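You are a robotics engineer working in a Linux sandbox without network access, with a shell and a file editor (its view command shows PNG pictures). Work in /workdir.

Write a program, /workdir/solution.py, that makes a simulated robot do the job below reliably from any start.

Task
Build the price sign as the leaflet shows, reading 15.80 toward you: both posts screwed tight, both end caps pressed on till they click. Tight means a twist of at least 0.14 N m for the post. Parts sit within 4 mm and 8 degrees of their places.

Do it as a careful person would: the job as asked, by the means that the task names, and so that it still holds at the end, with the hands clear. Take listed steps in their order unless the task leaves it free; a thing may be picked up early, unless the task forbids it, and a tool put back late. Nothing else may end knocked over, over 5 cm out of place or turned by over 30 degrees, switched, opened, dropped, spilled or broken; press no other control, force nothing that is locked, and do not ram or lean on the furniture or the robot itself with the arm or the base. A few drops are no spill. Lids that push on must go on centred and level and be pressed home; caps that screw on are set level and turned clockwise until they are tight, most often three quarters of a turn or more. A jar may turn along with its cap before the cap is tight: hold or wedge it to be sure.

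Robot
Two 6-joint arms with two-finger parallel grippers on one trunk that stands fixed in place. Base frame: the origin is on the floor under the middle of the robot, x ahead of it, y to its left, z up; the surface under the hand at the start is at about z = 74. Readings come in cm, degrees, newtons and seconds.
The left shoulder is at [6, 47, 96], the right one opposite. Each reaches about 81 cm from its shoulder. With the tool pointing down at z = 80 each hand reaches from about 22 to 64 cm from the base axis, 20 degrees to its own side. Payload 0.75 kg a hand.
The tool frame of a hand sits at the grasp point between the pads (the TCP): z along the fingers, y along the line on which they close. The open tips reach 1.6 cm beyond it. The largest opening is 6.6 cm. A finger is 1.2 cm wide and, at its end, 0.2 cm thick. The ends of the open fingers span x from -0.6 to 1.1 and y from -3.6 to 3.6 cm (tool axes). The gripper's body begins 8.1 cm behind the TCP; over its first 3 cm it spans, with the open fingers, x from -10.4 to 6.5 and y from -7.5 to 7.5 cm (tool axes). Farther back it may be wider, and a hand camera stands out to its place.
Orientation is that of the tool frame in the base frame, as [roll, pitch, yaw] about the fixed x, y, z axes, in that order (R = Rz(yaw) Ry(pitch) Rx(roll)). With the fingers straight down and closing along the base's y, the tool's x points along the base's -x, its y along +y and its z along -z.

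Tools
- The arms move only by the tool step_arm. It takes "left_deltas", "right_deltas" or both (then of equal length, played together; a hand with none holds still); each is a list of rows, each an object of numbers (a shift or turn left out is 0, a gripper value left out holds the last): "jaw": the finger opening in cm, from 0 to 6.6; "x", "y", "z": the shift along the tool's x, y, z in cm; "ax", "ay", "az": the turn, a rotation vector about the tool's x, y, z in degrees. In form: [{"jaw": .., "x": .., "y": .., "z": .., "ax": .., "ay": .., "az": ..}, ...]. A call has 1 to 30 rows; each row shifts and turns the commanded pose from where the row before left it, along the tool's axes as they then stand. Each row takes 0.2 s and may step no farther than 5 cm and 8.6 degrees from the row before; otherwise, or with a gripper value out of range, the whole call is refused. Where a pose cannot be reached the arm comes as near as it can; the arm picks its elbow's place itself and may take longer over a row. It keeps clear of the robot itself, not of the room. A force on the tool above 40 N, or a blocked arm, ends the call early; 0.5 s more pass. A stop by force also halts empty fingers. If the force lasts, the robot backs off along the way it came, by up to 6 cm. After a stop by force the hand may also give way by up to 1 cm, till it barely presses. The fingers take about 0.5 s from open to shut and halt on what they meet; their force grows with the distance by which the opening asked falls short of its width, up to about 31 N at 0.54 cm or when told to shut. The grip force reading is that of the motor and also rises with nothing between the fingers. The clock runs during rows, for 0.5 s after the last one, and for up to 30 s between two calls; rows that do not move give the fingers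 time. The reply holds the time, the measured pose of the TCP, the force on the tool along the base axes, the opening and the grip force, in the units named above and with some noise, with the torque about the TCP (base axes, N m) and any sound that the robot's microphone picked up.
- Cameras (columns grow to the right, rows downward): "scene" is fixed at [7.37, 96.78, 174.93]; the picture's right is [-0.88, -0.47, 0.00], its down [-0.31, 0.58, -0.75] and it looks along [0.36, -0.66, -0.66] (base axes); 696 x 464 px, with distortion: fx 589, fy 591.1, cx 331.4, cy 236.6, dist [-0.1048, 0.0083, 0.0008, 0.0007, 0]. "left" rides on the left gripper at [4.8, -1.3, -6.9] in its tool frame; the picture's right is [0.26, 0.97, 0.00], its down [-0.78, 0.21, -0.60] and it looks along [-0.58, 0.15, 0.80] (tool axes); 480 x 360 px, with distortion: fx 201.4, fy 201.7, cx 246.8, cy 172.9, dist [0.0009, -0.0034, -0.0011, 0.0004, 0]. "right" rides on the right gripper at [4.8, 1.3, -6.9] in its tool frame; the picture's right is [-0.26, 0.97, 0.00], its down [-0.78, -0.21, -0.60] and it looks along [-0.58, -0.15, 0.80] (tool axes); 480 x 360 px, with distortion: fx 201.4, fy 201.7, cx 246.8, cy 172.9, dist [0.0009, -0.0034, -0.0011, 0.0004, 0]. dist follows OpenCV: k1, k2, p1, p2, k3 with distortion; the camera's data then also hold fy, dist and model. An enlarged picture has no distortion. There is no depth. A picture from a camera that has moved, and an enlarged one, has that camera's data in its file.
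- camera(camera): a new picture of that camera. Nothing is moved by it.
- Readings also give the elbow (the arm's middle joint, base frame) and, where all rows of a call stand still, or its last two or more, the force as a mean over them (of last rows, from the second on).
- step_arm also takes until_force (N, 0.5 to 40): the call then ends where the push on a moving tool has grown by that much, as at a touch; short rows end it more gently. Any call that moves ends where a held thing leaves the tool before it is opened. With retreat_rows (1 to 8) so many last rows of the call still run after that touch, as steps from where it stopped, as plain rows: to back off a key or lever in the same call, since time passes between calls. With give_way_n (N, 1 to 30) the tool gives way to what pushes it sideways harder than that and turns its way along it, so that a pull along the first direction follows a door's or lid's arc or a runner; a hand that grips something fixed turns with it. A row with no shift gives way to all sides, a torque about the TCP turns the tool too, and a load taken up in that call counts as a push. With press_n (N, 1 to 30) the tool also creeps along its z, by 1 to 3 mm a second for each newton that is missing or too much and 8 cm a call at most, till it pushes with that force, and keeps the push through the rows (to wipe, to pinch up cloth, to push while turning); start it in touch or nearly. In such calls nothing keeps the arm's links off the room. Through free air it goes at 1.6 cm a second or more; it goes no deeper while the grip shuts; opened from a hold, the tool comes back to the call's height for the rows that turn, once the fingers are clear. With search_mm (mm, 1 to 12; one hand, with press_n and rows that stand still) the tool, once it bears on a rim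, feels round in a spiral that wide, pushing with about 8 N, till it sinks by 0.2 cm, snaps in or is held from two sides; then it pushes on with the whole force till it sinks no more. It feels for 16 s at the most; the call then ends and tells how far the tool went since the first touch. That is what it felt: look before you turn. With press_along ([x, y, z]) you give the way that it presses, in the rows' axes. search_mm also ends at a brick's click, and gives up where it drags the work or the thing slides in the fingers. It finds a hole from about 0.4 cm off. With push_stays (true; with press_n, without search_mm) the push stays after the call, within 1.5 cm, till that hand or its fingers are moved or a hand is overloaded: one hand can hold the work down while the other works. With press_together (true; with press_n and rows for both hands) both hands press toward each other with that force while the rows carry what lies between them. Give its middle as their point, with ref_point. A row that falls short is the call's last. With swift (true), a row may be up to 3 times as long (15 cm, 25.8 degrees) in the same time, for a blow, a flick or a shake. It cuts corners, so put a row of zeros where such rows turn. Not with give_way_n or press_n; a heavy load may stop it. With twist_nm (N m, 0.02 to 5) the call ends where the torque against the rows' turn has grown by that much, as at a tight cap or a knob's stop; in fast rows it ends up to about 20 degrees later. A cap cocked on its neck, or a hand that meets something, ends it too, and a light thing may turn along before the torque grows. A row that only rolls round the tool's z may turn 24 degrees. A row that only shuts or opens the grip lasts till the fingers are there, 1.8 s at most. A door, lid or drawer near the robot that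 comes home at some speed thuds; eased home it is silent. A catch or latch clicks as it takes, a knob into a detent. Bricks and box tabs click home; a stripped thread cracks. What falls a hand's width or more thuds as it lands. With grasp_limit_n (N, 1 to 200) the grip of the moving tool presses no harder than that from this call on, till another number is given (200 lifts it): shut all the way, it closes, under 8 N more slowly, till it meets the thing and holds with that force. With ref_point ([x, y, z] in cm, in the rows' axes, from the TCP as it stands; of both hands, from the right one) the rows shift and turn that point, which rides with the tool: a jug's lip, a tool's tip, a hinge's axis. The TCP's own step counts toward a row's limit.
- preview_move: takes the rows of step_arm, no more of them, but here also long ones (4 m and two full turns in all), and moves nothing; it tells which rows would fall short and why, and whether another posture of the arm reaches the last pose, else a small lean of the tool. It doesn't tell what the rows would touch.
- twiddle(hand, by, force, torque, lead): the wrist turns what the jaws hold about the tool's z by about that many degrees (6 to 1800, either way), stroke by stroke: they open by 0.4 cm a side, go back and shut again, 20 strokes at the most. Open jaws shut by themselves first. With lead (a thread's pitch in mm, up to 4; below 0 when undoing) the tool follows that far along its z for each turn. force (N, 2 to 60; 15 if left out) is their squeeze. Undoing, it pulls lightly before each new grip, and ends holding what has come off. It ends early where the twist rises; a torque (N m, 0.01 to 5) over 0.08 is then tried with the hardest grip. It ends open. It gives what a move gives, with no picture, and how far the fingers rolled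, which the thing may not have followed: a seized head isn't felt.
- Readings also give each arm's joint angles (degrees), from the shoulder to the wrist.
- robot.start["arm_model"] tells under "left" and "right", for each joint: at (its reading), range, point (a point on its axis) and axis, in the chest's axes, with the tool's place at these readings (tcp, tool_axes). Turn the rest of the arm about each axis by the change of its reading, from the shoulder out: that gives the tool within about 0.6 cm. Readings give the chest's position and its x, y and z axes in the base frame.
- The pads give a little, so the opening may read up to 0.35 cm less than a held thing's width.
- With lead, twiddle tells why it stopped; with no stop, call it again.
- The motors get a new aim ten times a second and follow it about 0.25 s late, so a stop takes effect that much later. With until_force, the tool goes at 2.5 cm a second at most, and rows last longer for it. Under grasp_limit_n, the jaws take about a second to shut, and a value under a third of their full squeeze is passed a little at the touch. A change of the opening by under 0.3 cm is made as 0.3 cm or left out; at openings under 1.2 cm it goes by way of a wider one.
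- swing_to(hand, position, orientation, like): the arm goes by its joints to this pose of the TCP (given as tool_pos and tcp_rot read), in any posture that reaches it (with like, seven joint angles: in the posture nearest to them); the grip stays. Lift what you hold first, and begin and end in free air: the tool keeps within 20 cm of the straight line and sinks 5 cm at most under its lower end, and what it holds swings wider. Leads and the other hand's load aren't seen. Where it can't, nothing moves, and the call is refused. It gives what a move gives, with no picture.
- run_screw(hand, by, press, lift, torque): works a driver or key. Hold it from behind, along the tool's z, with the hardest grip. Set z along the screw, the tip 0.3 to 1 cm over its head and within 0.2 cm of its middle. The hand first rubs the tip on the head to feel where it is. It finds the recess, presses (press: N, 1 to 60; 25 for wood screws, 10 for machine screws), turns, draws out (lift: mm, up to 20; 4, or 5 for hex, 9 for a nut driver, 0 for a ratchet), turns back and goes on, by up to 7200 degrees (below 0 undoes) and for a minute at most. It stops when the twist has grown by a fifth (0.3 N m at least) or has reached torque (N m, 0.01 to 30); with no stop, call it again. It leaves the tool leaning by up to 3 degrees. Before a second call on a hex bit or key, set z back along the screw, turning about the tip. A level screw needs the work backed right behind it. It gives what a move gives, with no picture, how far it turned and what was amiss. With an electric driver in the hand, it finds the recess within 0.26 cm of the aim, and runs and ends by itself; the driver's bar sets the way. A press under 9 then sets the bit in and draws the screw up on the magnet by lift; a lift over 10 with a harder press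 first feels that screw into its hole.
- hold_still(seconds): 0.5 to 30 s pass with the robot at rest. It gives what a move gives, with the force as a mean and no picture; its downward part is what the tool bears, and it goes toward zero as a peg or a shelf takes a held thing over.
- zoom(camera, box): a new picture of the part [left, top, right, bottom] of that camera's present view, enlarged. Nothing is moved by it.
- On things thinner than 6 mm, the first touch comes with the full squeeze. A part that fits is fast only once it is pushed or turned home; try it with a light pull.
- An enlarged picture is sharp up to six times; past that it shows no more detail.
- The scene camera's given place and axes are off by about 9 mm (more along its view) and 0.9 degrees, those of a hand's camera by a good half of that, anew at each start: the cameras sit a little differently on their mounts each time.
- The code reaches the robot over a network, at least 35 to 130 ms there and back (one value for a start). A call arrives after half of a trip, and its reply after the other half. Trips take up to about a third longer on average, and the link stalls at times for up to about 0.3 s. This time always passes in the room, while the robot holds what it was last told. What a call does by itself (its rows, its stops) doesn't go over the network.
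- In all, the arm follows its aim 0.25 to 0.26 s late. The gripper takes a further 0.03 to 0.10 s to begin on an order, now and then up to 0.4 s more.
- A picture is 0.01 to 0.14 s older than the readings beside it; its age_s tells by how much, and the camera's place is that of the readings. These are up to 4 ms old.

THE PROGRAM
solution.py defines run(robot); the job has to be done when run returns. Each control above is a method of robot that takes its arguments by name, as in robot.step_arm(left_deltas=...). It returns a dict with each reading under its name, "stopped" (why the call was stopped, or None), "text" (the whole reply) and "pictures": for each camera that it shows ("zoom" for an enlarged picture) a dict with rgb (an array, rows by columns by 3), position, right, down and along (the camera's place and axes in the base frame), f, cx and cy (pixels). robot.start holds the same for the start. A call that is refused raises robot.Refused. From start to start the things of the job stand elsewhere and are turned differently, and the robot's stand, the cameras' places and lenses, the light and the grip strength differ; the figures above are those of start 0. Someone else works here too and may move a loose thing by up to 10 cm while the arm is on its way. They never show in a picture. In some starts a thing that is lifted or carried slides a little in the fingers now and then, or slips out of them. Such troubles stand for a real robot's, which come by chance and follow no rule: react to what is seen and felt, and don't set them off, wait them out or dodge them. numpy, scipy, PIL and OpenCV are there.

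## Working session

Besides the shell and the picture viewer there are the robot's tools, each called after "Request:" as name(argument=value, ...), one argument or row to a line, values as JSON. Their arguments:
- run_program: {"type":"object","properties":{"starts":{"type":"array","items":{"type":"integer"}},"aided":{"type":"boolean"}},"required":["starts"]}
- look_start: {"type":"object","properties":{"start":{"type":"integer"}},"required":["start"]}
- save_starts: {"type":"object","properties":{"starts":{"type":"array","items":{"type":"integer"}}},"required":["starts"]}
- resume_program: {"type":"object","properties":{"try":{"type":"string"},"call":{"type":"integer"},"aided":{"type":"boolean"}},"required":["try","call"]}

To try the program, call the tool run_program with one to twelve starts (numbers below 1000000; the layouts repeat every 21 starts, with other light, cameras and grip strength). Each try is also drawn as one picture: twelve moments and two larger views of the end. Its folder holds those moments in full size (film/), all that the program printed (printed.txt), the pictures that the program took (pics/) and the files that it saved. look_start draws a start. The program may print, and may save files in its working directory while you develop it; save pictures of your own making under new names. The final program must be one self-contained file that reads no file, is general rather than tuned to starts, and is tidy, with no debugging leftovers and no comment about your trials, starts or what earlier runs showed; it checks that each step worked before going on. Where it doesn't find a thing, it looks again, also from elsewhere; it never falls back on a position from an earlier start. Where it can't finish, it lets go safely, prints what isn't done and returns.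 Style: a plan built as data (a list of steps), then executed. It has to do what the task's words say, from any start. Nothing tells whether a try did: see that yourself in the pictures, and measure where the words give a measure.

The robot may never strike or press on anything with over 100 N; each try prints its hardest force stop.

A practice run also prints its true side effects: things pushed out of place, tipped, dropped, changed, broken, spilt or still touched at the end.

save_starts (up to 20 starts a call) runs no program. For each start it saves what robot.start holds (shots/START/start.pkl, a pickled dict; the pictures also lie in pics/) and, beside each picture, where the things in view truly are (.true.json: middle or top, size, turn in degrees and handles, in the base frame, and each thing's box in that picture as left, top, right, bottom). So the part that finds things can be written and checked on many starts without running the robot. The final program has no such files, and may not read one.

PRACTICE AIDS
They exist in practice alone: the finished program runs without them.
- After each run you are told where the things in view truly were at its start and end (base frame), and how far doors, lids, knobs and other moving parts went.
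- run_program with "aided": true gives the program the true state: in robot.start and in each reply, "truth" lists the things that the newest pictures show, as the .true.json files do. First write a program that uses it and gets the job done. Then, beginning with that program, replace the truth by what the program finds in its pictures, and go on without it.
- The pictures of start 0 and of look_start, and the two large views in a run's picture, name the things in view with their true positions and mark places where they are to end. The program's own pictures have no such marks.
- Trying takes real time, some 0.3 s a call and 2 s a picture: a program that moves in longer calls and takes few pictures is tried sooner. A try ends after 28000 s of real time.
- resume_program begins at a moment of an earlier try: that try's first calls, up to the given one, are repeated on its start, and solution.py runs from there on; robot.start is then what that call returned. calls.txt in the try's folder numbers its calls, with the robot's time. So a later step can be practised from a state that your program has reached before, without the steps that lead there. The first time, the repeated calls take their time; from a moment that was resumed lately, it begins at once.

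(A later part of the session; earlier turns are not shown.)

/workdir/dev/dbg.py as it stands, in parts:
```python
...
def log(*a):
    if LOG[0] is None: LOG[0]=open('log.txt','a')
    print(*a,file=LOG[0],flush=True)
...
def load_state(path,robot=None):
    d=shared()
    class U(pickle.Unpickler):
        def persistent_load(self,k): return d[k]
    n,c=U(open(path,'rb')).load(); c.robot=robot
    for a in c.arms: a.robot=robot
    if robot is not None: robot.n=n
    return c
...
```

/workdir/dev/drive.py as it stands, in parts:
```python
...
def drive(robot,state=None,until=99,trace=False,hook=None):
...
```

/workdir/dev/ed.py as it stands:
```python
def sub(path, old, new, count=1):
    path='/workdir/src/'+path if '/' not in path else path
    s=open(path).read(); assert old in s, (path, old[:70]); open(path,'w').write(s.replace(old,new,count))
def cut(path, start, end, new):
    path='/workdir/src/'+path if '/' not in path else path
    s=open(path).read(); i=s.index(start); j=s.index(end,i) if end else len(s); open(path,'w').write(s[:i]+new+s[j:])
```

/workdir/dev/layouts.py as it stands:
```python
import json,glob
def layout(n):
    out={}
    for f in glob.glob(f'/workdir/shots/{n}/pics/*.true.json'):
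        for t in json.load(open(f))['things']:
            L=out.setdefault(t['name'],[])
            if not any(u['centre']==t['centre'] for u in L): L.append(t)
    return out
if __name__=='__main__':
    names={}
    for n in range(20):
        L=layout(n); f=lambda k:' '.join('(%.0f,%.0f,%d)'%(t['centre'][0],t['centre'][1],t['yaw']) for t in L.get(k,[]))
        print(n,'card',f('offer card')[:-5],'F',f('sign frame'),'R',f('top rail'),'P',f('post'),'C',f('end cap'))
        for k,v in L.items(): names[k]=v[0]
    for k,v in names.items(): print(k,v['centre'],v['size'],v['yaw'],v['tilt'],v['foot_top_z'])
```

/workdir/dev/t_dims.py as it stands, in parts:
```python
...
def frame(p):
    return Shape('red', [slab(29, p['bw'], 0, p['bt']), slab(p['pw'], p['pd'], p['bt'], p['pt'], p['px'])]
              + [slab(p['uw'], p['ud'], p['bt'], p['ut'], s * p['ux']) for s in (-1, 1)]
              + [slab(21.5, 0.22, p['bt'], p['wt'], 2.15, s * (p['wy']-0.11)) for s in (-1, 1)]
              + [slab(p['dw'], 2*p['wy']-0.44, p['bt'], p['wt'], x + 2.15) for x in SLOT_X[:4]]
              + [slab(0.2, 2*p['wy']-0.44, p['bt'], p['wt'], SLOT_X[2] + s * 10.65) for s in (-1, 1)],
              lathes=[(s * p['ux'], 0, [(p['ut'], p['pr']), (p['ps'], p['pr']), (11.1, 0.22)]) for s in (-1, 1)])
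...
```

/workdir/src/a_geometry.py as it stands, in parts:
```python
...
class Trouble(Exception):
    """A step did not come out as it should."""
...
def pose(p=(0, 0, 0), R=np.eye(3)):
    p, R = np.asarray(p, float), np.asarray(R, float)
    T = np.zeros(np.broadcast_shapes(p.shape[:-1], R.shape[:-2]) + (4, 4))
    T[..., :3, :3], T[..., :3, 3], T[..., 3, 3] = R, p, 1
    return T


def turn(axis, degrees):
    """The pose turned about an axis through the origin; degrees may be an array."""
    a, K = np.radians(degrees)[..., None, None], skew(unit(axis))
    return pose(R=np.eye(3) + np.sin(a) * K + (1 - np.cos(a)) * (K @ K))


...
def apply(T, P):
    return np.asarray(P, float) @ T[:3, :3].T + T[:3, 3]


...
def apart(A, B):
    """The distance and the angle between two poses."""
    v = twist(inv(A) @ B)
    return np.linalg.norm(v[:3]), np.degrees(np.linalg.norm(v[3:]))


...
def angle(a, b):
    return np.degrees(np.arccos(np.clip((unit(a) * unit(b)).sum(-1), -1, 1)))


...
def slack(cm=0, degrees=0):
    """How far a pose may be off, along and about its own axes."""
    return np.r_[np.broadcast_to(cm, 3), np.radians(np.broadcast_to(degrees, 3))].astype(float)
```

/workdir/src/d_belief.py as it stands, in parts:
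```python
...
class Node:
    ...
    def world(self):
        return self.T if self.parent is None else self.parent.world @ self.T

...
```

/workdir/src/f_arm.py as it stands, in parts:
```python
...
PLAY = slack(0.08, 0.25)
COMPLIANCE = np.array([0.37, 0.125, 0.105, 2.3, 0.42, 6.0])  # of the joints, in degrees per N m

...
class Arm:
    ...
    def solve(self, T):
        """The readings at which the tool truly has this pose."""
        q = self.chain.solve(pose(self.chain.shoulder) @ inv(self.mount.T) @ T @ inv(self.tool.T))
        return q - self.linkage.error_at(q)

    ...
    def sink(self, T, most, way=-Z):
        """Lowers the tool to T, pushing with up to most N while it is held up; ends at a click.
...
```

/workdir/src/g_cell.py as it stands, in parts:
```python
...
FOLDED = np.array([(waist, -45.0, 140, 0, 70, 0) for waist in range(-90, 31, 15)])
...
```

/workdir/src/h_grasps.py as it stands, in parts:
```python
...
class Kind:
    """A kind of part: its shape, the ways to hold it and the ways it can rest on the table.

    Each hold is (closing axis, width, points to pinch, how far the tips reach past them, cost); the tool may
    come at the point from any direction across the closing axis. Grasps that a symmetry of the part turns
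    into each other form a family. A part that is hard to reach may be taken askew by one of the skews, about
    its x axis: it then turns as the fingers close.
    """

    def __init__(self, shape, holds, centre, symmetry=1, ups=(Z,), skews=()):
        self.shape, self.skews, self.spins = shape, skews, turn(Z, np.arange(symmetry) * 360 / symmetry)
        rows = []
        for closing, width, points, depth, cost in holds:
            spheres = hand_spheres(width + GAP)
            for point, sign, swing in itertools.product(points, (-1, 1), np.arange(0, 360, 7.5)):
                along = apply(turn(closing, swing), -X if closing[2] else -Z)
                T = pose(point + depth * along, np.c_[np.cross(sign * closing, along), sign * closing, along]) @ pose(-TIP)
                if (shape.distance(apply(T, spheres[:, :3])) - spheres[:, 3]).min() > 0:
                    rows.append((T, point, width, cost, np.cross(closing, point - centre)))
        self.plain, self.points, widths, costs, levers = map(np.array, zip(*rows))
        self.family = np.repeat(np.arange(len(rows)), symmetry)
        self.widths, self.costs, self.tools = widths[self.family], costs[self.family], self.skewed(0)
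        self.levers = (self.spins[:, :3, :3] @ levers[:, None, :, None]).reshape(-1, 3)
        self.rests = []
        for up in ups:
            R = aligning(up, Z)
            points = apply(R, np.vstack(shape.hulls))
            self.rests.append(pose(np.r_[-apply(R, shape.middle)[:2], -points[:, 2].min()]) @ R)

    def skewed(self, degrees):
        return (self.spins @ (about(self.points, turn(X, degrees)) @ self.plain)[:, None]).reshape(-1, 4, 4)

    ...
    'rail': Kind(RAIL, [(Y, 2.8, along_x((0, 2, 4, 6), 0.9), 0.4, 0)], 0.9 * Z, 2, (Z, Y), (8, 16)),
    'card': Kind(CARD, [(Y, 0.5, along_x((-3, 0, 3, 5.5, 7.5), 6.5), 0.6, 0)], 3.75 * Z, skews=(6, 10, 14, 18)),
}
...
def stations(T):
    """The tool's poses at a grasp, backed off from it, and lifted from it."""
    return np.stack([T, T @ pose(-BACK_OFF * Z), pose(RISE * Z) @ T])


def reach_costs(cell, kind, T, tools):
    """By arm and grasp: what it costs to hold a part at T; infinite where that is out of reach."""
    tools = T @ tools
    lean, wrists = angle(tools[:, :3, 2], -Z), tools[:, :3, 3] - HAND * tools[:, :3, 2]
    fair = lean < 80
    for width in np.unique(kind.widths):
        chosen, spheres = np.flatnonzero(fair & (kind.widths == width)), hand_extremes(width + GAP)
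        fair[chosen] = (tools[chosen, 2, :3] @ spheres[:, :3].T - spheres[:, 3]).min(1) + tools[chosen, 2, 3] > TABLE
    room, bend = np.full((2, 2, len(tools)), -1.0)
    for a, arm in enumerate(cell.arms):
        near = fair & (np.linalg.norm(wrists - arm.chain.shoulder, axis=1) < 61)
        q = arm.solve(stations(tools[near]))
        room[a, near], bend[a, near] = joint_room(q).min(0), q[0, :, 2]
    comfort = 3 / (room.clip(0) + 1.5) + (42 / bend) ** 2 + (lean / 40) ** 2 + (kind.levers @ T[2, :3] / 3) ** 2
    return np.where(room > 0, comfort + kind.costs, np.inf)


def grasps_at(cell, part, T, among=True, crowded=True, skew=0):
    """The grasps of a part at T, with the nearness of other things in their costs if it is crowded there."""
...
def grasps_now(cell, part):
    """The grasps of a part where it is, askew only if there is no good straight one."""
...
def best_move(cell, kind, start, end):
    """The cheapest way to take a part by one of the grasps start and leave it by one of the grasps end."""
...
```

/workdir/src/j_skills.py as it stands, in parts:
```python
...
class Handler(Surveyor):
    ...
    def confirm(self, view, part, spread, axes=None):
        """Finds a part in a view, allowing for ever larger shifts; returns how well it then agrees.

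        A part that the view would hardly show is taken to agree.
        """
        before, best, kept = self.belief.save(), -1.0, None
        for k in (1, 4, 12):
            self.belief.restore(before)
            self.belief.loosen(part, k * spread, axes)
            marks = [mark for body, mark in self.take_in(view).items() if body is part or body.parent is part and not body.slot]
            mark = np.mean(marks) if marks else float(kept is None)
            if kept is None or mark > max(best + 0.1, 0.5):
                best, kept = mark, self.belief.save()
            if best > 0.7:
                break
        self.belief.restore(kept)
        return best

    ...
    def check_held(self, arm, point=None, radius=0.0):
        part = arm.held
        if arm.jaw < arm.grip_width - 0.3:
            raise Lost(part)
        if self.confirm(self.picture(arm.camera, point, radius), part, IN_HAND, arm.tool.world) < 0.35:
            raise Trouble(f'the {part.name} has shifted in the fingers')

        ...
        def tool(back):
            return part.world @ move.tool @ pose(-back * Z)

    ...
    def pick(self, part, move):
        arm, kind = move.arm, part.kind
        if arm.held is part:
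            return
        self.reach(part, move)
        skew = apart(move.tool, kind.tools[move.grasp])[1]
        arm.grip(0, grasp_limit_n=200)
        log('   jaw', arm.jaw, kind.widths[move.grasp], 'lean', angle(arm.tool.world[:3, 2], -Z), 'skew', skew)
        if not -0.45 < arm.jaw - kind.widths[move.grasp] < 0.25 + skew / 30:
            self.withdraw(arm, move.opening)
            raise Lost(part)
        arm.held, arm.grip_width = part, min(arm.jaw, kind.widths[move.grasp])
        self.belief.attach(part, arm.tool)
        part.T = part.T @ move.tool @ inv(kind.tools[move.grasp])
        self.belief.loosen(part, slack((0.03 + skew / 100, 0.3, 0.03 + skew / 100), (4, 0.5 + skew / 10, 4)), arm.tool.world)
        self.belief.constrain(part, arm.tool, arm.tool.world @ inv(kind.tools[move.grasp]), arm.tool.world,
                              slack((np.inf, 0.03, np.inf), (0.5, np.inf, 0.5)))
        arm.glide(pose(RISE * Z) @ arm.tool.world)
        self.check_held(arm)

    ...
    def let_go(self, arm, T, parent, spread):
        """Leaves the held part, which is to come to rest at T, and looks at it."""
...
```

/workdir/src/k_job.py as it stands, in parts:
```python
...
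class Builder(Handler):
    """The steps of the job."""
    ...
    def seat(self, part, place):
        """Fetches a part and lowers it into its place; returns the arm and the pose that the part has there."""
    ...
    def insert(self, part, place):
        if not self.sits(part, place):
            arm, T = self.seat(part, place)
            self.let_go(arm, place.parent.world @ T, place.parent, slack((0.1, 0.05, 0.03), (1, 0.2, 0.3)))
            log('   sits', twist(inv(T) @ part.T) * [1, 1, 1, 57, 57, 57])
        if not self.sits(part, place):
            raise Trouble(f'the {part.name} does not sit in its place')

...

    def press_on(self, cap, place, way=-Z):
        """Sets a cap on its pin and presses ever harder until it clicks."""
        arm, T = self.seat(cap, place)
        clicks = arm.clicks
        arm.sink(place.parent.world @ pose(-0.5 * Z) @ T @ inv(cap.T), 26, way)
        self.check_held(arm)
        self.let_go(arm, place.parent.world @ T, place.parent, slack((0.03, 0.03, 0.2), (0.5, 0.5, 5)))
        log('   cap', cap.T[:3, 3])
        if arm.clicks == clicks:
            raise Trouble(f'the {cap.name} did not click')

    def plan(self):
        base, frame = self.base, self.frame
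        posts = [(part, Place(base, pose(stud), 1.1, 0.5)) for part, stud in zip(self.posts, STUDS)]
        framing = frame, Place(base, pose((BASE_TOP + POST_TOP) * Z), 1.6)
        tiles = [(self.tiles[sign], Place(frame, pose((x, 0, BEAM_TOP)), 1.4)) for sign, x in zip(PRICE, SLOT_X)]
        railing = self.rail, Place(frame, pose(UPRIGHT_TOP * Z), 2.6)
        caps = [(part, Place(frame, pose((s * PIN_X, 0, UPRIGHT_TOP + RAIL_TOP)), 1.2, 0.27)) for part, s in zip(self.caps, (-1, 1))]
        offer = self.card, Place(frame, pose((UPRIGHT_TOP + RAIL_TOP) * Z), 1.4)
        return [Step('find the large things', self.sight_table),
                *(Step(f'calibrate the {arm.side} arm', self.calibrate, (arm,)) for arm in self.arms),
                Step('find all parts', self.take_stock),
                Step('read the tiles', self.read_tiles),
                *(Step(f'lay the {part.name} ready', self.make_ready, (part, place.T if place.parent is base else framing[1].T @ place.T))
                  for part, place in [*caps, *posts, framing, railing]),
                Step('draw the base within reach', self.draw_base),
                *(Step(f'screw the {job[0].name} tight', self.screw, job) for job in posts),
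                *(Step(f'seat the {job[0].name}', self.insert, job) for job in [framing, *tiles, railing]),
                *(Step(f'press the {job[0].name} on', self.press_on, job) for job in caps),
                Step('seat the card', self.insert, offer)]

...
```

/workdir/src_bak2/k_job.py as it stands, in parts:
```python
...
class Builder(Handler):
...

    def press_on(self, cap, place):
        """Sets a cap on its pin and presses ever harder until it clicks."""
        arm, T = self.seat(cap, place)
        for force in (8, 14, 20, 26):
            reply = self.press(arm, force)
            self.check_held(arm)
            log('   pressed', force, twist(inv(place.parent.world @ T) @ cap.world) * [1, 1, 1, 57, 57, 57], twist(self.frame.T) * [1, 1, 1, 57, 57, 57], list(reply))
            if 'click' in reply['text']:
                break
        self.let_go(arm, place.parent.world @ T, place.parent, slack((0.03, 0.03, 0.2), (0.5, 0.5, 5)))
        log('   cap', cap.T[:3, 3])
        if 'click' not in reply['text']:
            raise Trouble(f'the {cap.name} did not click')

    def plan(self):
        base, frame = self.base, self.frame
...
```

```bash
cd /workdir && python3 - <<'E'
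import sys; sys.path.insert(0,'dev')
from ed import *
sub('f_arm.py',"[0.37, 0.125, 0.105,","[0.37, 0.21, 0.105,")
sub('j_skills.py',"body is part or body.parent is part and not body.slot]","body is part or body.parent is part and body.shape is STUD]")
sub('h_grasps.py',"""A part that is hard to reach may be taken askew by one of the skews, about
    its x axis: it then turns as the fingers close.""","""A part that is hard to reach may be taken askew by one of the skews, about
    its skew axis: it then turns as the fingers close.""")
sub('h_grasps.py',"ups=(Z,), skews=()):\n        self.shape, self.skews, self.spins = shape, skews, turn(Z, np.arange(symmetry) * 360 / symmetry)",
 "ups=(Z,), skews=(), skew_axis=X):\n        self.shape, self.skews, self.skew_axis = shape, skews, skew_axis\n        self.spins = turn(Z, np.arange(symmetry) * 360 / symmetry)")
sub('h_grasps.py',"turn(X, degrees)) @ self.plain","turn(self.skew_axis, degrees)) @ self.plain")
sub('h_grasps.py',"3.75 * Z, skews=(6, 10, 14, 18)),","3.75 * Z, 1, (Z,), (7, 12, 17, 22, 26), X - 2.4 * Z),")
sub('h_grasps.py',"(42 / bend) ** 2 +","(42 / bend) ** 2 + (36 / bend) ** 8 +")
sub('j_skills.py',"'skew', skew)","'skew', skew, 'q', arm.q.round(), 'at', move.tool[:3, 3])")
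cut('k_job.py',"    def press_on(","    def plan(",'''    def press_on(self, cap, place):
        """Sets a cap on its pin and presses ever harder until it clicks."""
        before = sum(arm.clicks for arm in self.arms)
        arm, T = self.seat(cap, place)
        way = -Z - self.SLANT * np.sign(place.T[0, 3]) * place.parent.world[:3, 0]
        for force in (26, 30):
            if sum(arm.clicks for arm in self.arms) == before:
                arm.sink(place.parent.world @ pose(-0.4 * Z) @ T @ inv(cap.T), force, way)
        self.check_held(arm)
        self.let_go(arm, place.parent.world @ T, place.parent, slack((0.03, 0.03, 0.1), (0.5, 0.5, 5)))
        log('   cap', cap.T[:3, 3])
        if sum(arm.clicks for arm in self.arms) == before:
            raise Trouble(f'the {cap.name} did not click')

''')
E
cat > dev/x_plan.py <<'E'
"""offline: card grasp choice"""
from drive import *
c=load_state(glob.glob('/workdir/runs/036_start212/s21.pkl')[0])
c.rests={a:FOLDED[2] for a in c.arms}
for xy in ((69,-20),(64,-25),(64,-35),(64,-20),(59,-15)):
    c.stand.T=pose((*xy,74))@turn(Z,-90)
    g=grasps_now(c,c.card); end=grasps_at(c,c.card,c.frame.world@pose(9.9*Z)); m=best_move(c,c.card.kind,g,end)
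    T=c.card.world@m.tool; E=c.frame.world@pose(9.9*Z)@c.card.kind.tools[m.grasp]
    print(xy,'%.1f'%m.cost,m.arm.side,'skew %.0f'%apart(m.tool,c.card.kind.tools[m.grasp])[1],'lean %.0f'%angle(T[:3,2],-Z),apply(m.tool,TIP),m.arm.solve(stations(T)).round()[:,2],m.arm.solve(T).round(),m.arm.solve(E).round())
E
cd dev && python3 x_plan.py
```

```text
(69, -20) 4.6 right skew 22 lean 40 [-0.33  0.19  6.04] [42. 53. 41.] [ 17.  63.  42.  32.  48. 106.] [ 52.  31.  64.  25.  57. 128.]
(64, -25) 5.1 right skew 0 lean 38 [-0.37  0.    6.02] [38. 40. 37.] [10. 64. 38. 36. 72. 90.] [ 52.  31.  64.  25.  57. 128.]
(64, -35) 3.8 right skew 0 lean 30 [-0.3   0.    5.98] [44. 42. 42.] [ 3. 60. 44. 28. 75. 85.] [ 53.  35.  54.  17.  67. 135.]
(64, -20) 8.0 right skew 0 lean 45 [2.58 0.   6.08] [39. 41. 38.] [10. 66. 39. 44. 71. 86.] [ 48.  24.  80.  38.  49. 114.]
(59, -15) 3.4 right skew 0 lean 30 [-0.3   0.    5.98] [49. 51. 47.] [ 23.  58.  49.  28.  63. 101.] [ 53.  35.  54.  17.  67. 135.]
```

```bash
cd /workdir && cat > solution.py <<'E'
import sys, os; sys.path.insert(0,'/workdir/dev')
from drive import *
def run(robot):
    Builder.SLANT = 0.3 * (int(os.getcwd().split('start')[-1]) % 2)
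    drive(robot)
E
cat > dev/summ.sh <<'E'
#!/bin/bash
# summary of a run's logs
for d in /workdir/runs/$1_start*; do echo "== ${d##*/} $(grep '## end' $d/log.txt)"; grep -E "^!!|heard|stopped in|blocked" $d/log.txt | sed -e "s/(the reading.*//" | cut -c1-${2:-150} | uniq -c | head -${3:-14}; done
E
chmod +x dev/summ.sh
```

```text
(no output)
```

Request:
run_program(
  starts=[214,233,236,237,240,243,244],
  aided=true,
)

```text
start 214: the program ran to its end; ended at 1434 s after 1220 calls; force stops 1, the hardest at 40 N; side effects: none; picture: runs/040_start214/film.png
truly, at the start (base frame, cm): sign frame middle [42.3, -8.5, 79.5], turned -7.0 degrees; figure one tile middle [46.5, 31.9, 77.6], turned -90.0 degrees; figure five tile middle [53.5, 42.7, 77.6], turned -90.0 degrees; point tile middle [46.5, 37.3, 77.6], turned -90.0 degrees; figure eight tile middle [46.5, 48.1, 77.6], turned -90.0 degrees; figure zero tile middle [53.5, 48.1, 77.6], turned -90.0 degrees; top rail middle [46.8, -33.3, 75.4], turned -95.0 degrees; offer card middle [59.0, -20.0, 78.1], turned -90.0 degrees; post middle [41.8, 44.4, 75.2], turned -59.0 degrees; post middle [39.7, -21.4, 75.2], turned -103.0 degrees; end cap middle [43.7, 16.9, 75.1], turned -119.0 degrees; end cap middle [33.2, 16.2, 75.1], turned -36.0 degrees; sign base middle [55.0, 10.0, 75.2], turned -90.0 degrees; figure nine tile middle [53.5, 31.9, 77.6], turned -90.0 degrees; figure six tile middle [53.5, 37.3, 77.6], turned -90.0 degrees; figure three tile middle [46.5, 42.7, 77.6], turned -90.0 degrees
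truly, at the end (base frame, cm): sign frame middle [35.8, 4.3, 89.0], turned -88.0 degrees; figure one tile middle [35.5, 10.8, 88.7], turned -87.0 degrees; figure five tile middle [35.6, 6.5, 88.7], turned -88.0 degrees; point tile middle [35.9, 2.2, 88.7], turned -88.0 degrees; figure eight tile middle [36.1, -2.1, 88.7], turned -88.0 degrees; figure zero tile middle [36.2, -6.4, 88.7], turned -88.0 degrees; top rail middle [35.8, 4.3, 93.3], turned -88.0 degrees; offer card middle [35.8, 4.4, 97.1], turned -88.0 degrees; post middle [35.4, 13.3, 80.2], turned 7.0 degrees; post middle [36.1, -4.7, 80.2], turned -61.0 degrees; end cap middle [35.2, 17.9, 94.4], turned 64.0 degrees; end cap middle [36.3, -9.3, 94.4], turned 97.0 degrees; figure three tile middle [46.5, 42.7, 77.6], turned -90.0 degrees; figure six tile middle [53.5, 37.3, 77.6], turned -90.0 degrees
Trying to lay the frame ready: no way is found to bring the frame to its place
Trying to lay the frame ready: no way is found to bring the frame to its place
Trying to lay the frame ready: no way is found to bring the frame to its place
Trying to seat the tile "0": the left arm finds no free way
Trying to press the right cap on: the right cap did not click

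start 233: the program ran to its end; ended at 1413 s after 1133 calls; force stops 6, the hardest at 43 N; side effects: ps card is still touched; picture: runs/040_start233/film.png
truly, at the start (base frame, cm): sign frame middle [46.2, -29.7, 79.5], turned -92.0 degrees; figure one tile middle [56.5, 31.9, 77.6], turned -90.0 degrees; figure five tile middle [63.5, 42.7, 77.6], turned -90.0 degrees; point tile middle [56.5, 37.3, 77.6], turned -90.0 degrees; figure eight tile middle [56.5, 48.1, 77.6], turned -90.0 degrees; figure zero tile middle [63.5, 48.1, 77.6], turned -90.0 degrees; top rail middle [41.2, -7.8, 75.4], turned -16.0 degrees; offer card middle [69.0, -20.0, 78.1], turned -90.0 degrees; post middle [48.6, 22.7, 75.2], turned -95.0 degrees; post middle [51.9, 10.2, 75.2], turned -91.0 degrees; end cap middle [55.2, 19.8, 75.1], turned 157.0 degrees; end cap middle [46.1, 9.2, 75.1], turned -51.0 degrees; figure three tile middle [56.5, 42.7, 77.6], turned -90.0 degrees; figure nine tile middle [63.5, 31.9, 77.6], turned -90.0 degrees; figure six tile middle [63.5, 37.3, 77.6], turned -90.0 degrees; sign base middle [65.0, 10.0, 75.2], turned -90.0 degrees
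truly, at the end (base frame, cm): sign frame middle [36.8, 5.2, 89.0], turned -89.0 degrees; figure one tile middle [36.7, 11.6, 88.7], turned -89.0 degrees; figure five tile middle [36.8, 7.3, 88.7], turned -89.0 degrees; point tile middle [36.9, 3.0, 88.7], turned -89.0 degrees; figure eight tile middle [36.9, -1.3, 88.7], turned -89.0 degrees; figure zero tile middle [37.0, -5.6, 88.7], turned -89.0 degrees; top rail middle [36.8, 5.2, 93.3], turned -89.0 degrees; offer card middle [22.6, -55.5, 95.0], turned -32.0 degrees; post middle [36.6, 14.2, 80.2], turned -29.0 degrees; post middle [37.0, -3.8, 80.2], turned -64.0 degrees; end cap middle [36.5, 18.8, 94.4], turned 124.0 degrees; end cap middle [37.1, -8.4, 94.4], turned 44.0 degrees
Trying to seat the card: the right arm was stopped: stopped in row 5 (right hand): the force on the tool passed its limit at 40 N (the readings are from after the stop); the commanded pose is now the measured one
Trying to seat the card: the right arm was stopped: stopped in row 1 (right hand): the force on the tool passed its limit at 40 N (the readings are from after the stop); the commanded pose is now the measured one
Trying to seat the card: the right arm was stopped: stopped in row 3 (right hand): the force on the tool passed its limit at 43 N (the readings are from after the stop); the commanded pose is now the measured one
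Trying to seat the card: the right arm was stopped: stopped in row 2 (right hand): the force on the tool passed its limit at 40 N (the readings are from after the stop); the commanded pose is now the measured one
Trying to seat the card: the right arm was stopped: stopped in row 3 (right hand): the force on the tool passed its limit at 40 N (the readings are from after the stop); the commanded pose is now the measured one
Trying to seat the card: the right arm cannot reach that pose
GAVE UP seat the card

start 236: the program ran to its end; ended at 1718 s after 1521 calls; force stops 0; side effects: none; picture: runs/040_start236/film.png
truly, at the start (base frame, cm): sign frame middle [53.8, -30.6, 79.5], turned -78.0 degrees; figure one tile middle [51.5, 26.9, 77.6], turned -90.0 degrees; figure five tile middle [58.5, 37.7, 77.6], turned -90.0 degrees; point tile middle [51.5, 32.3, 77.6], turned -90.0 degrees; figure eight tile middle [51.5, 43.1, 77.6], turned -90.0 degrees; figure zero tile middle [58.5, 43.1, 77.6], turned -90.0 degrees; top rail middle [30.6, -10.2, 75.4], turned 79.0 degrees; offer card middle [64.0, -25.0, 78.1], turned -90.0 degrees; post middle [45.1, 16.7, 75.2], turned 160.0 degrees; post middle [43.0, 4.8, 75.2], turned -19.0 degrees; end cap middle [51.2, 11.2, 75.1], turned 6.0 degrees; end cap middle [49.2, -5.2, 75.1], turned -111.0 degrees; figure nine tile middle [58.5, 26.9, 77.6], turned -90.0 degrees; sign base middle [60.0, 5.0, 75.2], turned -90.0 degrees; figure three tile middle [51.5, 37.7, 77.6], turned -90.0 degrees; figure six tile middle [58.5, 32.3, 77.6], turned -90.0 degrees
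truly, at the end (base frame, cm): sign frame middle [35.3, 4.6, 89.0], turned -88.0 degrees; figure one tile middle [35.1, 11.0, 88.7], turned -88.0 degrees; figure five tile middle [35.2, 6.7, 88.7], turned -88.0 degrees; point tile middle [35.4, 2.4, 88.7], turned -88.0 degrees; figure eight tile middle [35.6, -1.9, 88.7], turned -88.0 degrees; top rail middle [35.4, 4.6, 93.3], turned -88.0 degrees; offer card middle [35.4, 4.5, 97.1], turned -88.0 degrees; post middle [35.0, 13.6, 80.2], turned -178.0 degrees; post middle [35.7, -4.4, 80.2], turned -66.0 degrees; end cap middle [34.8, 18.2, 94.4], turned 112.0 degrees; end cap middle [35.9, -9.0, 94.4], turned -96.0 degrees
Trying to draw the base within reach: the base is not where it was
Trying to seat the tile "0": the left arm finds no free way
Trying to press the right cap on: the right cap did not click
Trying to press the right cap on: the right cap did not click
Trying to press the right cap on: the right cap did not click
Trying to press the right cap on: the right cap did not click

start 237: the program ran to its end; ended at 1668 s after 1540 calls; force stops 1, the hardest at 40 N; side effects: none; picture: runs/040_start237/film.png
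truly, at the start (base frame, cm): sign frame middle [36.2, -11.3, 79.5], turned -63.0 degrees; figure one tile middle [56.5, 31.9, 77.6], turned -90.0 degrees; figure five tile middle [63.5, 42.7, 77.6], turned -90.0 degrees; point tile middle [56.5, 37.3, 77.6], turned -90.0 degrees; figure eight tile middle [56.5, 48.1, 77.6], turned -90.0 degrees; figure zero tile middle [63.5, 48.1, 77.6], turned -90.0 degrees; top rail middle [54.5, -20.3, 75.4], turned -73.0 degrees; offer card middle [69.0, -20.0, 78.1], turned -90.0 degrees; post middle [41.7, 24.6, 75.2], turned -158.0 degrees; post middle [53.9, 6.7, 75.2], turned 122.0 degrees; end cap middle [49.6, 21.3, 75.1], turned -98.0 degrees; end cap middle [42.2, 9.3, 75.1], turned -180.0 degrees
truly, at the end (base frame, cm): sign frame middle [38.4, 5.9, 89.0], turned -84.0 degrees; figure one tile middle [37.8, 12.3, 88.7], turned -84.0 degrees; point tile middle [38.6, 3.7, 88.7], turned -84.0 degrees; top rail middle [38.4, 5.9, 93.3], turned 96.0 degrees; offer card middle [69.0, -20.0, 78.1], turned -90.0 degrees; post middle [37.6, 14.9, 80.2], turned 110.0 degrees; post middle [39.2, -3.1, 80.2], turned 81.0 degrees; end cap middle [37.0, 19.4, 94.6], turned -18.0 degrees; end cap middle [35.5, -46.5, 75.1], turned -147.0 degrees
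Trying to press the left cap on: the left cap did not click
Trying to press the left cap on: the left cap did not click
Trying to press the left cap on: the left cap did not click
Trying to press the left cap on: the left cap did not click
Trying to press the left cap on: the left cap did not click
Trying to press the left cap on: the left cap did not click
GAVE UP press the left cap on

start 240: the program ran to its end; ended at 1577 s after 1490 calls; force stops 1, the hardest at 40 N; side effects: none; picture: runs/040_start240/film.png
truly, at the start (base frame, cm): sign frame middle [49.5, -26.6, 79.5], turned 89.0 degrees; figure one tile middle [46.5, 31.9, 77.6], turned -90.0 degrees; figure five tile middle [53.5, 42.7, 77.6], turned -90.0 degrees; point tile middle [46.5, 37.3, 77.6], turned -90.0 degrees; figure eight tile middle [46.5, 48.1, 77.6], turned -90.0 degrees; figure zero tile middle [53.5, 48.1, 77.6], turned -90.0 degrees; top rail middle [31.5, -25.5, 75.4], turned -75.0 degrees; offer card middle [59.0, -20.0, 78.1], turned -90.0 degrees; post middle [42.6, 23.4, 75.2], turned -178.0 degrees; post middle [38.2, 15.6, 75.2], turned 10.0 degrees; end cap middle [39.2, 36.9, 75.1], turned -96.0 degrees; end cap middle [45.7, 3.5, 75.1], turned -113.0 degrees; figure nine tile middle [53.5, 31.9, 77.6], turned -90.0 degrees; figure six tile middle [53.5, 37.3, 77.6], turned -90.0 degrees; figure three tile middle [46.5, 42.7, 77.6], turned -90.0 degrees; sign base middle [55.0, 10.0, 75.2], turned -90.0 degrees
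truly, at the end (base frame, cm): sign frame middle [36.3, 4.0, 89.0], turned -90.0 degrees; figure one tile middle [36.2, 10.4, 88.7], turned -90.0 degrees; point tile middle [36.3, 1.9, 88.7], turned -90.0 degrees; figure eight tile middle [36.3, -2.4, 88.7], turned -90.0 degrees; figure zero tile middle [36.3, -6.8, 88.7], turned -90.0 degrees; top rail middle [36.3, 3.9, 93.3], turned -90.0 degrees; offer card middle [36.2, 3.9, 97.1], turned -90.0 degrees; post middle [36.2, 13.0, 80.2], turned -150.0 degrees; post middle [36.3, -5.0, 80.2], turned 119.0 degrees; end cap middle [36.1, 17.6, 94.4], turned 179.0 degrees; end cap middle [36.4, -9.6, 94.4], turned -2.0 degrees
Trying to press the left cap on: the left cap did not click
Trying to press the left cap on: the left cap did not click
Trying to press the right cap on: the right cap is not where it was

start 243: the program ran to its end; ended at 1544 s after 1205 calls; force stops 4, the hardest at 40 N; side effects: ps card is still touched; picture: runs/040_start243/film.png
truly, at the start (base frame, cm): sign frame middle [52.3, -22.7, 79.5], turned -90.0 degrees; figure one tile middle [56.5, 31.9, 77.6], turned -90.0 degrees; figure five tile middle [63.5, 42.7, 77.6], turned -90.0 degrees; point tile middle [56.5, 37.3, 77.6], turned -90.0 degrees; figure eight tile middle [56.5, 48.1, 77.6], turned -90.0 degrees; figure zero tile middle [63.5, 48.1, 77.6], turned -90.0 degrees; top rail middle [60.9, -20.8, 75.4], turned -76.0 degrees; offer card middle [69.0, -20.0, 78.1], turned -90.0 degrees; post middle [55.5, 11.1, 75.2], turned -113.0 degrees; post middle [41.0, -1.1, 75.2], turned -127.0 degrees; end cap middle [38.9, 34.3, 75.1], turned -50.0 degrees; end cap middle [47.3, -21.9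, 75.1], turned -80.0 degrees; sign base middle [65.0, 10.0, 75.2], turned -90.0 degrees; figure nine tile middle [63.5, 31.9, 77.6], turned -90.0 degrees; figure three tile middle [56.5, 42.7, 77.6], turned -90.0 degrees
truly, at the end (base frame, cm): sign frame middle [35.6, 4.2, 89.0], turned -91.0 degrees; figure one tile middle [35.8, 10.6, 88.7], turned -91.0 degrees; figure eight tile middle [35.5, -2.2, 88.7], turned -91.0 degrees; top rail middle [35.6, 4.2, 93.3], turned -91.0 degrees; offer card middle [21.8, -56.9, 95.0], turned -31.0 degrees; post middle [35.8, 13.2, 80.2], turned 12.0 degrees; post middle [35.4, -4.8, 80.2], turned -77.0 degrees; end cap middle [35.9, 17.8, 94.4], turned -24.0 degrees; end cap middle [35.3, -9.4, 94.4], turned -12.0 degrees
Trying to seat the card: the card is not where it was
Trying to seat the card: the card is not where it was
Trying to seat the card: the card has shifted in the fingers
Trying to seat the card: the right arm was stopped: stopped in row 4 (right hand): the force on the tool passed its limit at 40 N (the readings are from after the stop); the commanded pose is now the measured one
Trying to seat the card: the right arm was stopped: stopped in row 3 (right hand): the force on the tool passed its limit at 40 N (the readings are from after the stop); the commanded pose is now the measured one
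Trying to seat the card: the right arm cannot reach that pose
GAVE UP seat the card

start 244: the program ran to its end; ended at 1430 s after 1106 calls; force stops 0; side effects: none; picture: runs/040_start244/film.png
truly, at the start (base frame, cm): sign frame middle [34.2, -18.3, 79.5], turned 90.0 degrees; figure one tile middle [46.5, 31.9, 77.6], turned -90.0 degrees; figure five tile middle [53.5, 42.7, 77.6], turned -90.0 degrees; point tile middle [46.5, 37.3, 77.6], turned -90.0 degrees; figure eight tile middle [46.5, 48.1, 77.6], turned -90.0 degrees; figure zero tile middle [53.5, 48.1, 77.6], turned -90.0 degrees; top rail middle [52.5, -23.7, 75.4], turned -93.0 degrees; offer card middle [59.0, -20.0, 78.1], turned -90.0 degrees; post middle [39.0, 15.7, 75.2], turned 173.0 degrees; post middle [43.4, -7.2, 75.2], turned 138.0 degrees; end cap middle [40.2, 31.5, 75.1], turned -167.0 degrees; end cap middle [32.0, 9.3, 75.1], turned -67.0 degrees; sign base middle [55.0, 10.0, 75.2], turned -90.0 degrees; figure nine tile middle [53.5, 31.9, 77.6], turned -90.0 degrees; figure six tile middle [53.5, 37.3, 77.6], turned -90.0 degrees; figure three tile middle [46.5, 42.7, 77.6], turned -90.0 degrees
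truly, at the end (base frame, cm): sign frame middle [35.2, 3.5, 89.0], turned -88.0 degrees; figure one tile middle [35.0, 10.0, 88.7], turned -88.0 degrees; figure five tile middle [35.2, 5.6, 88.7], turned -88.0 degrees; point tile middle [35.3, 1.4, 88.7], turned -89.0 degrees; figure eight tile middle [35.4, -2.9, 88.7], turned -88.0 degrees; figure zero tile middle [35.6, -7.2, 88.7], turned -88.0 degrees; top rail middle [35.3, 3.5, 93.3], turned -88.0 degrees; offer card middle [35.3, 3.5, 97.1], turned -88.0 degrees; post middle [34.9, 12.5, 80.2], turned -118.0 degrees; post middle [35.5, -5.5, 80.2], turned -30.0 degrees; end cap middle [34.8, 17.1, 94.4], turned 110.0 degrees; end cap middle [35.7, -10.1, 94.4], turned -57.0 degrees; figure three tile middle [46.5, 42.7, 77.6], turned -90.0 degrees; figure six tile middle [53.5, 37.3, 77.6], turned -90.0 degrees
Trying to seat the tile "0": the left arm finds no free way
Trying to press the left cap on: the left cap is not where it was
```

```bash
cd /workdir
sed -n '/## 21 press/,/did not click/p' runs/040_start237/log.txt | grep -v "  v[0-9]" | cut -c1-130; echo; sed -n '/## 22 press/,/did not click/p' runs/040_start236/log.txt | grep -v "  v[0-9]" | cut -c1-130 | tail -28
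```

```text
## 21 press the left cap on call 1029 cpu 70 wall 1081
   jaw 2.08 2.2 lean 0.1667176107785507 skew 0.0 q [ 10.  25. 120.   3.  36.  -1.] at [-0.29 -0.08  2.15]
      sink [ 0.09  0.08  1.    0.12 -0.14  0.22] 2.0 [ 2.4 -0.9  6.8] 0
      sink [-0.01 -0.02  0.63 -0.07 -0.16 -0.02] 3.1 [ 2.1 -1.3  5.6] 0
      sink [-0.01 -0.03  0.35  0.11  0.06 -0.13] 2.5 [ 2.3 -2.4  6.5] 0
      sink [-0.   -0.03  0.03  0.01 -0.04 -0.06] 2.6 [ 2.  -2.1  6.7] 0
      sink [ 0.02 -0.04 -0.    0.01 -0.04 -0.06] 2.6 [ 2.3 -1.3  9.5] 0
   at [0.03 0.03 0.18 0.17 0.18 0.02] [ 0.3 -0.3  0.5]
      sink [ 0.13 -0.06  0.58 -0.17 -0.3   0.  ] 0.0 [ 9.5 -8.1 14.5] 0
      sink [ 0.06 -0.02  0.55 -0.21 -0.    0.1 ] 1.7 [ 3.  -1.5  8.9] 0
      sink [ 0.04 -0.02  0.55 -0.2   0.    0.  ] 4.7 [ 7.  -4.6 13.8] 0
      sink [-0.02 -0.02  0.55 -0.11  0.01  0.  ] 8.1 [ 4.3 -0.5 13.4] 0
      sink [-0.07 -0.01  0.54 -0.02  0.12  0.01] 11.2 [ 0.   1.9 13.4] 0
      sink [-0.08 -0.01  0.53 -0.02  0.12  0.01] 14.5 [ 4.2 -0.2 18.3] 0
      sink [-0.11 -0.09  0.52 -0.12  0.21 -0.19] 17.1 [ 3.1  1.4 18.9] 0
      sink [-0.11 -0.07  0.44 -0.05  0.32  0.1 ] 18.9 [ 1.   4.3 19.1] 0
      sink [-0.1  -0.07  0.34  0.05  0.33  0.1 ] 0.9 [ 4.4  1.4 12.4] 0
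      sink [ 0.09 -0.06  0.3  -0.29 -0.21  0.17] 3.2 [ 7.7 -6.3 20.4] 0
      sink [-0.13  0.09  0.3  -0.11  0.02  0.07] 9.8 [ 0.2  1.3 11.2] 0
      sink [-0.15  0.02  0.32 -0.11  0.01 -0.02] 14.9 [-8.6  9.8  7.9] 0
      sink [-0.13 -0.01  0.32 -0.1   0.02 -0.12] 19.3 [-6.9  9.5 13.7] 0
      sink [-0.03 -0.14  0.36 -0.19  0.   -0.22] 21.2 [-10.8  12.1  13.3] 0
      sink [-0.06 -0.13  0.35 -0.11  0.11 -0.21] 23.3 [ 1.2  2.2 22. ] 0
      sink [-0.07 -0.13  0.35 -0.13  0.21 -0.01] 6.2 [ 7.2 -1.5 15.7] 0
      sink [-0.14 -0.1   0.34 -0.22  0.1  -0.02] 0.0 [11.8 -6.5  8.5] 0
      sink [-0.1  -0.08  0.34 -0.21  0.1  -0.12] 0.9 [-0.7  0.3  4.6] 0
      sink [-0.06 -0.08  0.36 -0.22 -0.    0.28] 4.8 [-9.1  7.9  0.1] 0
      sink [-0.05 -0.08  0.36 -0.3   0.09 -0.12] 8.1 [-10.8   9.3   2.3] 0
      sink [-0.05 -0.09  0.36 -0.1   0.01 -0.12] 10.9 [-9.5 10.4  5.2] 0
      sink [-0.04 -0.11  0.35 -0.    0.02 -0.11] 12.9 [-6.1  6.8  9.2] 0
      sink [-0.05 -0.13  0.36 -0.12  0.21 -0.01] 0.0 [ 2.  -0.6  7. ] 0
      sink [-0.04 -0.12  0.36 -0.11  0.11 -0.01] 0.0 [ 7.8 -6.9  2.4] 0
      sink [-0.07 -0.09  0.36 -0.12  0.21 -0.01] 0.0 [ 13.3 -11.4   6.1] 0
      sink [-0.1  -0.05  0.35 -0.21  0.1  -0.02] 0.0 [ 12.6 -11.2   8.7] 0
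      sink [-0.05 -0.08  0.36 -0.29 -0.11 -0.03] 1.6 [-2.5  3.6  4.9] 0
      sink [-0.05 -0.08  0.36 -0.3  -0.01 -0.03] 5.3 [-11.9   9.2  -0.3] 0
      sink [-0.04 -0.09  0.36 -0.3  -0.01 -0.03] 8.8 [-1.   2.7  8.3] 0
      sink [-0.04 -0.11  0.36 -0.21  0.1  -0.02] 11.1 [-6.7  7.2  7.6] 0
      sink [ 0.03 -0.14  0.37 -0.19 -0.1  -0.02] 0.0 [ 4.7 -4.3  9.8] 0
      sink [-0.08 -0.02  0.35 -0.2   0.   -0.03] 0.0 [ 13.2 -11.4   4.7] 0
      sink [-0.09 -0.03  0.36 -0.2   0.   -0.03] 1.7 [-3.1  2.   3.7] 0
      sink [-0.08 -0.05  0.37 -0.2   0.1  -0.02] 5.2 [-10.5   9.3  -0.3] 0
      sink [-0.07 -0.05  0.36 -0.2   0.1  -0.02] 8.6 [-4.8  6.   5.6] 0
      sink [-0.06 -0.07  0.36 -0.11  0.21 -0.11] 10.7 [-8.6  9.   6.1] 0
      sink [-0.07 -0.1   0.36 -0.02  0.22 -0.01] 12.5 [-0.7  4.3 13.3] 0
      sink [-0.06 -0.12  0.36 -0.11  0.11 -0.02] 0.0 [ 4.4 -3.6 10.4] 0
      sink [-0.05 -0.12  0.37 -0.21  0.1  -0.02] 0.0 [ 9.3 -8.4  4.1] 0
      sink [-0.06 -0.1   0.36 -0.4  -0.02  0.07] 0.0 [10.1 -9.2  6.7] 0
      sink [-0.06 -0.1   0.37 -0.3  -0.01  0.07] 0.9 [-4.9  4.8  1.8] 0
      sink [-0.09 -0.07  0.38 -0.21  0.1   0.08] 4.6 [-8.7  7.  -1. ] 0
      sink [-0.08 -0.07  0.37 -0.21  0.1   0.08] 8.0 [-6.6  6.6  4.3] 0
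      sink [-0.08 -0.1   0.36 -0.01  0.02  0.08] 10.6 [-10.2   9.8   5.5] 0
      sink [-0.06 -0.12  0.36 -0.01  0.02  0.08] 12.9 [-9.9  9.2  8.3] 0
      sink [-0.08 -0.13  0.37 -0.11  0.21 -0.21] 0.0 [-0.1  1.2  5. ] 0
      sink [-0.06 -0.12  0.37 -0.2   0.2  -0.22] 0.0 [ 13.  -10.6   6. ] 0
      sink [-0.08 -0.1   0.36 -0.39  0.08 -0.13] 0.0 [ 12.8 -11.7   6.6] 0
      sink [-0.08 -0.11  0.37 -0.31 -0.02  0.37] 1.5 [0.6 0.5 5.7] 0
      sink [-0.09 -0.1   0.37 -0.2  -0.    0.07] 5.1 [-5.5  6.   1.8] 0
      sink [-0.09 -0.1   0.37 -0.2  -0.    0.07] 8.8 [-2.9  2.6  6.3] 0
      sink [-0.11 -0.09  0.36 -0.11  0.11  0.08] 11.9 [-9.   8.2  5.8] 0
      sink [-0.1  -0.09  0.36 -0.09  0.11 -0.22] 15.0 [-7.1  6.5  8.1] 0
      sink [-0.09 -0.08  0.34 -0.09  0.11 -0.22] 17.9 [-8.   9.2 11.1] 0
      sink [-0.09 -0.1   0.34 -0.11  0.11 -0.02] 20.9 [-8.7  7.8 13.4] 0
      sink [-0.06 -0.12  0.35 -0.12  0.11  0.18] 23.3 [-3.4  6.2 19.5] 0
      sink [-0.07 -0.13  0.35 -0.22  0.19  0.18] 6.7 [ 6.8 -3.2 16.2] 0
      sink [-0.07 -0.12  0.34 -0.23  0.19  0.27] 9.4 [ 7.2 -4.7 19.7] 0
      sink [-0.09 -0.04  0.31 -0.11  0.11  0.07] 13.2 [ 8.5 -3.9 21.4] 0
      sink [-0.11 -0.07  0.33 -0.2   0.2  -0.23] 16.5 [-6.4  8.6 12.7] 0
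   cap [-13.66  -0.03  10.01]
!! TROUBLE press the left cap on : the left cap did not click

      sink [ 0.02 -0.04  0.45 -0.12 -0.04  0.16] 12.6 [-7.8 -8.8  9.6] 0
      sink [ 0.13 -0.06  0.42 -0.2  -0.34  0.21] 15.1 [-3.8 -6.9 15. ] 0
      sink [ 0.13 -0.06  0.41 -0.19 -0.25 -0.17] 17.6 [ 3.8  1.  22.2] 0
      sink [ 0.13 -0.08  0.41 -0.3  -0.25 -0.08] 1.7 [ 4.3  2.9 13. ] 0
      sink [-0.02 -0.12  0.45 -0.2  -0.34  0.21] 0.0 [12.8 13.   7.8] 0
      sink [-0.04 -0.09  0.47 -0.1  -0.33  0.21] 2.5 [-3.8 -4.8  3.9] 0
      sink [-0.01 -0.07  0.48 -0.2  -0.25  0.12] 6.0 [-11.4 -12.    1. ] 0
      sink [ 0.02 -0.07  0.45 -0.13  0.06  0.17] 8.3 [-11.  -10.3   4. ] 0
      sink [ 0.05 -0.04  0.45 -0.12 -0.14  0.24] 11.1 [ -7.6 -10.2   9.3] 0
      sink [ 0.1  -0.06  0.43 -0.2  -0.16 -0.26] 13.4 [-3.  -5.1 13.6] 0
      sink [ 0.09 -0.05  0.41 -0.21 -0.15  0.03] 15.7 [-5.6 -7.1 15.5] 0
      sink [ 0.1  -0.08  0.42 -0.3  -0.16 -0.07] 0.0 [ 5.3  4.  11.3] 0
      sink [-0.01 -0.11  0.44 -0.1  -0.34  0.21] 0.0 [11.9 11.8  5.8] 0
      sink [-0.03 -0.07  0.46  0.   -0.33  0.21] 2.4 [-2.4 -3.2  4.8] 0
      sink [-0.03 -0.08  0.47 -0.11 -0.24  0.22] 6.7 [-10.6  -9.8   1.3] 0
      sink [ 0.02 -0.07  0.45 -0.32  0.12 -0.22] 7.8 [-11.7 -12.1   2.9] 0
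      sink [ 0.04 -0.07  0.46 -0.32 -0.06  0.24] 0.0 [6.7 7.9 7.4] 0
      sink [ 0.02 -0.08  0.46 -0.11 -0.15  0.04] 0.0 [12.1 14.2  6.4] 0
      sink [ 0.01 -0.06  0.47 -0.   -0.24  0.02] 1.9 [-4.8 -5.6  2.3] 0
      sink [ 0.01 -0.08  0.47 -0.11 -0.15  0.04] 5.4 [-10.9 -10.7   0.7] 0
      sink [ 0.04 -0.07  0.46 -0.2  -0.25  0.12] 8.7 [-11.1 -12.1   3.3] 0
      sink [ 0.07 -0.08  0.46 -0.3  -0.26  0.11] 11.5 [ -9.7 -10.    5.8] 0
      sink [ 0.11 -0.09  0.44 -0.22 -0.06  0.04] 13.5 [-9.1 -9.4  9.1] 0
      sink [ 0.11 -0.08  0.44 -0.22 -0.06  0.04] 0.0 [ 6.6  8.6 10.5] 0
      sink [ 0.02 -0.09  0.47 -0.11 -0.15  0.03] 0.0 [10.6 10.8  4.2] 0
      sink [-0.02 -0.06  0.47 -0.1  -0.15 -0.06] 1.4 [-2.3 -2.9  4. ] 0
   cap [13.69 -0.    9.91]
!! TROUBLE press the right cap on : the right cap did not click
```

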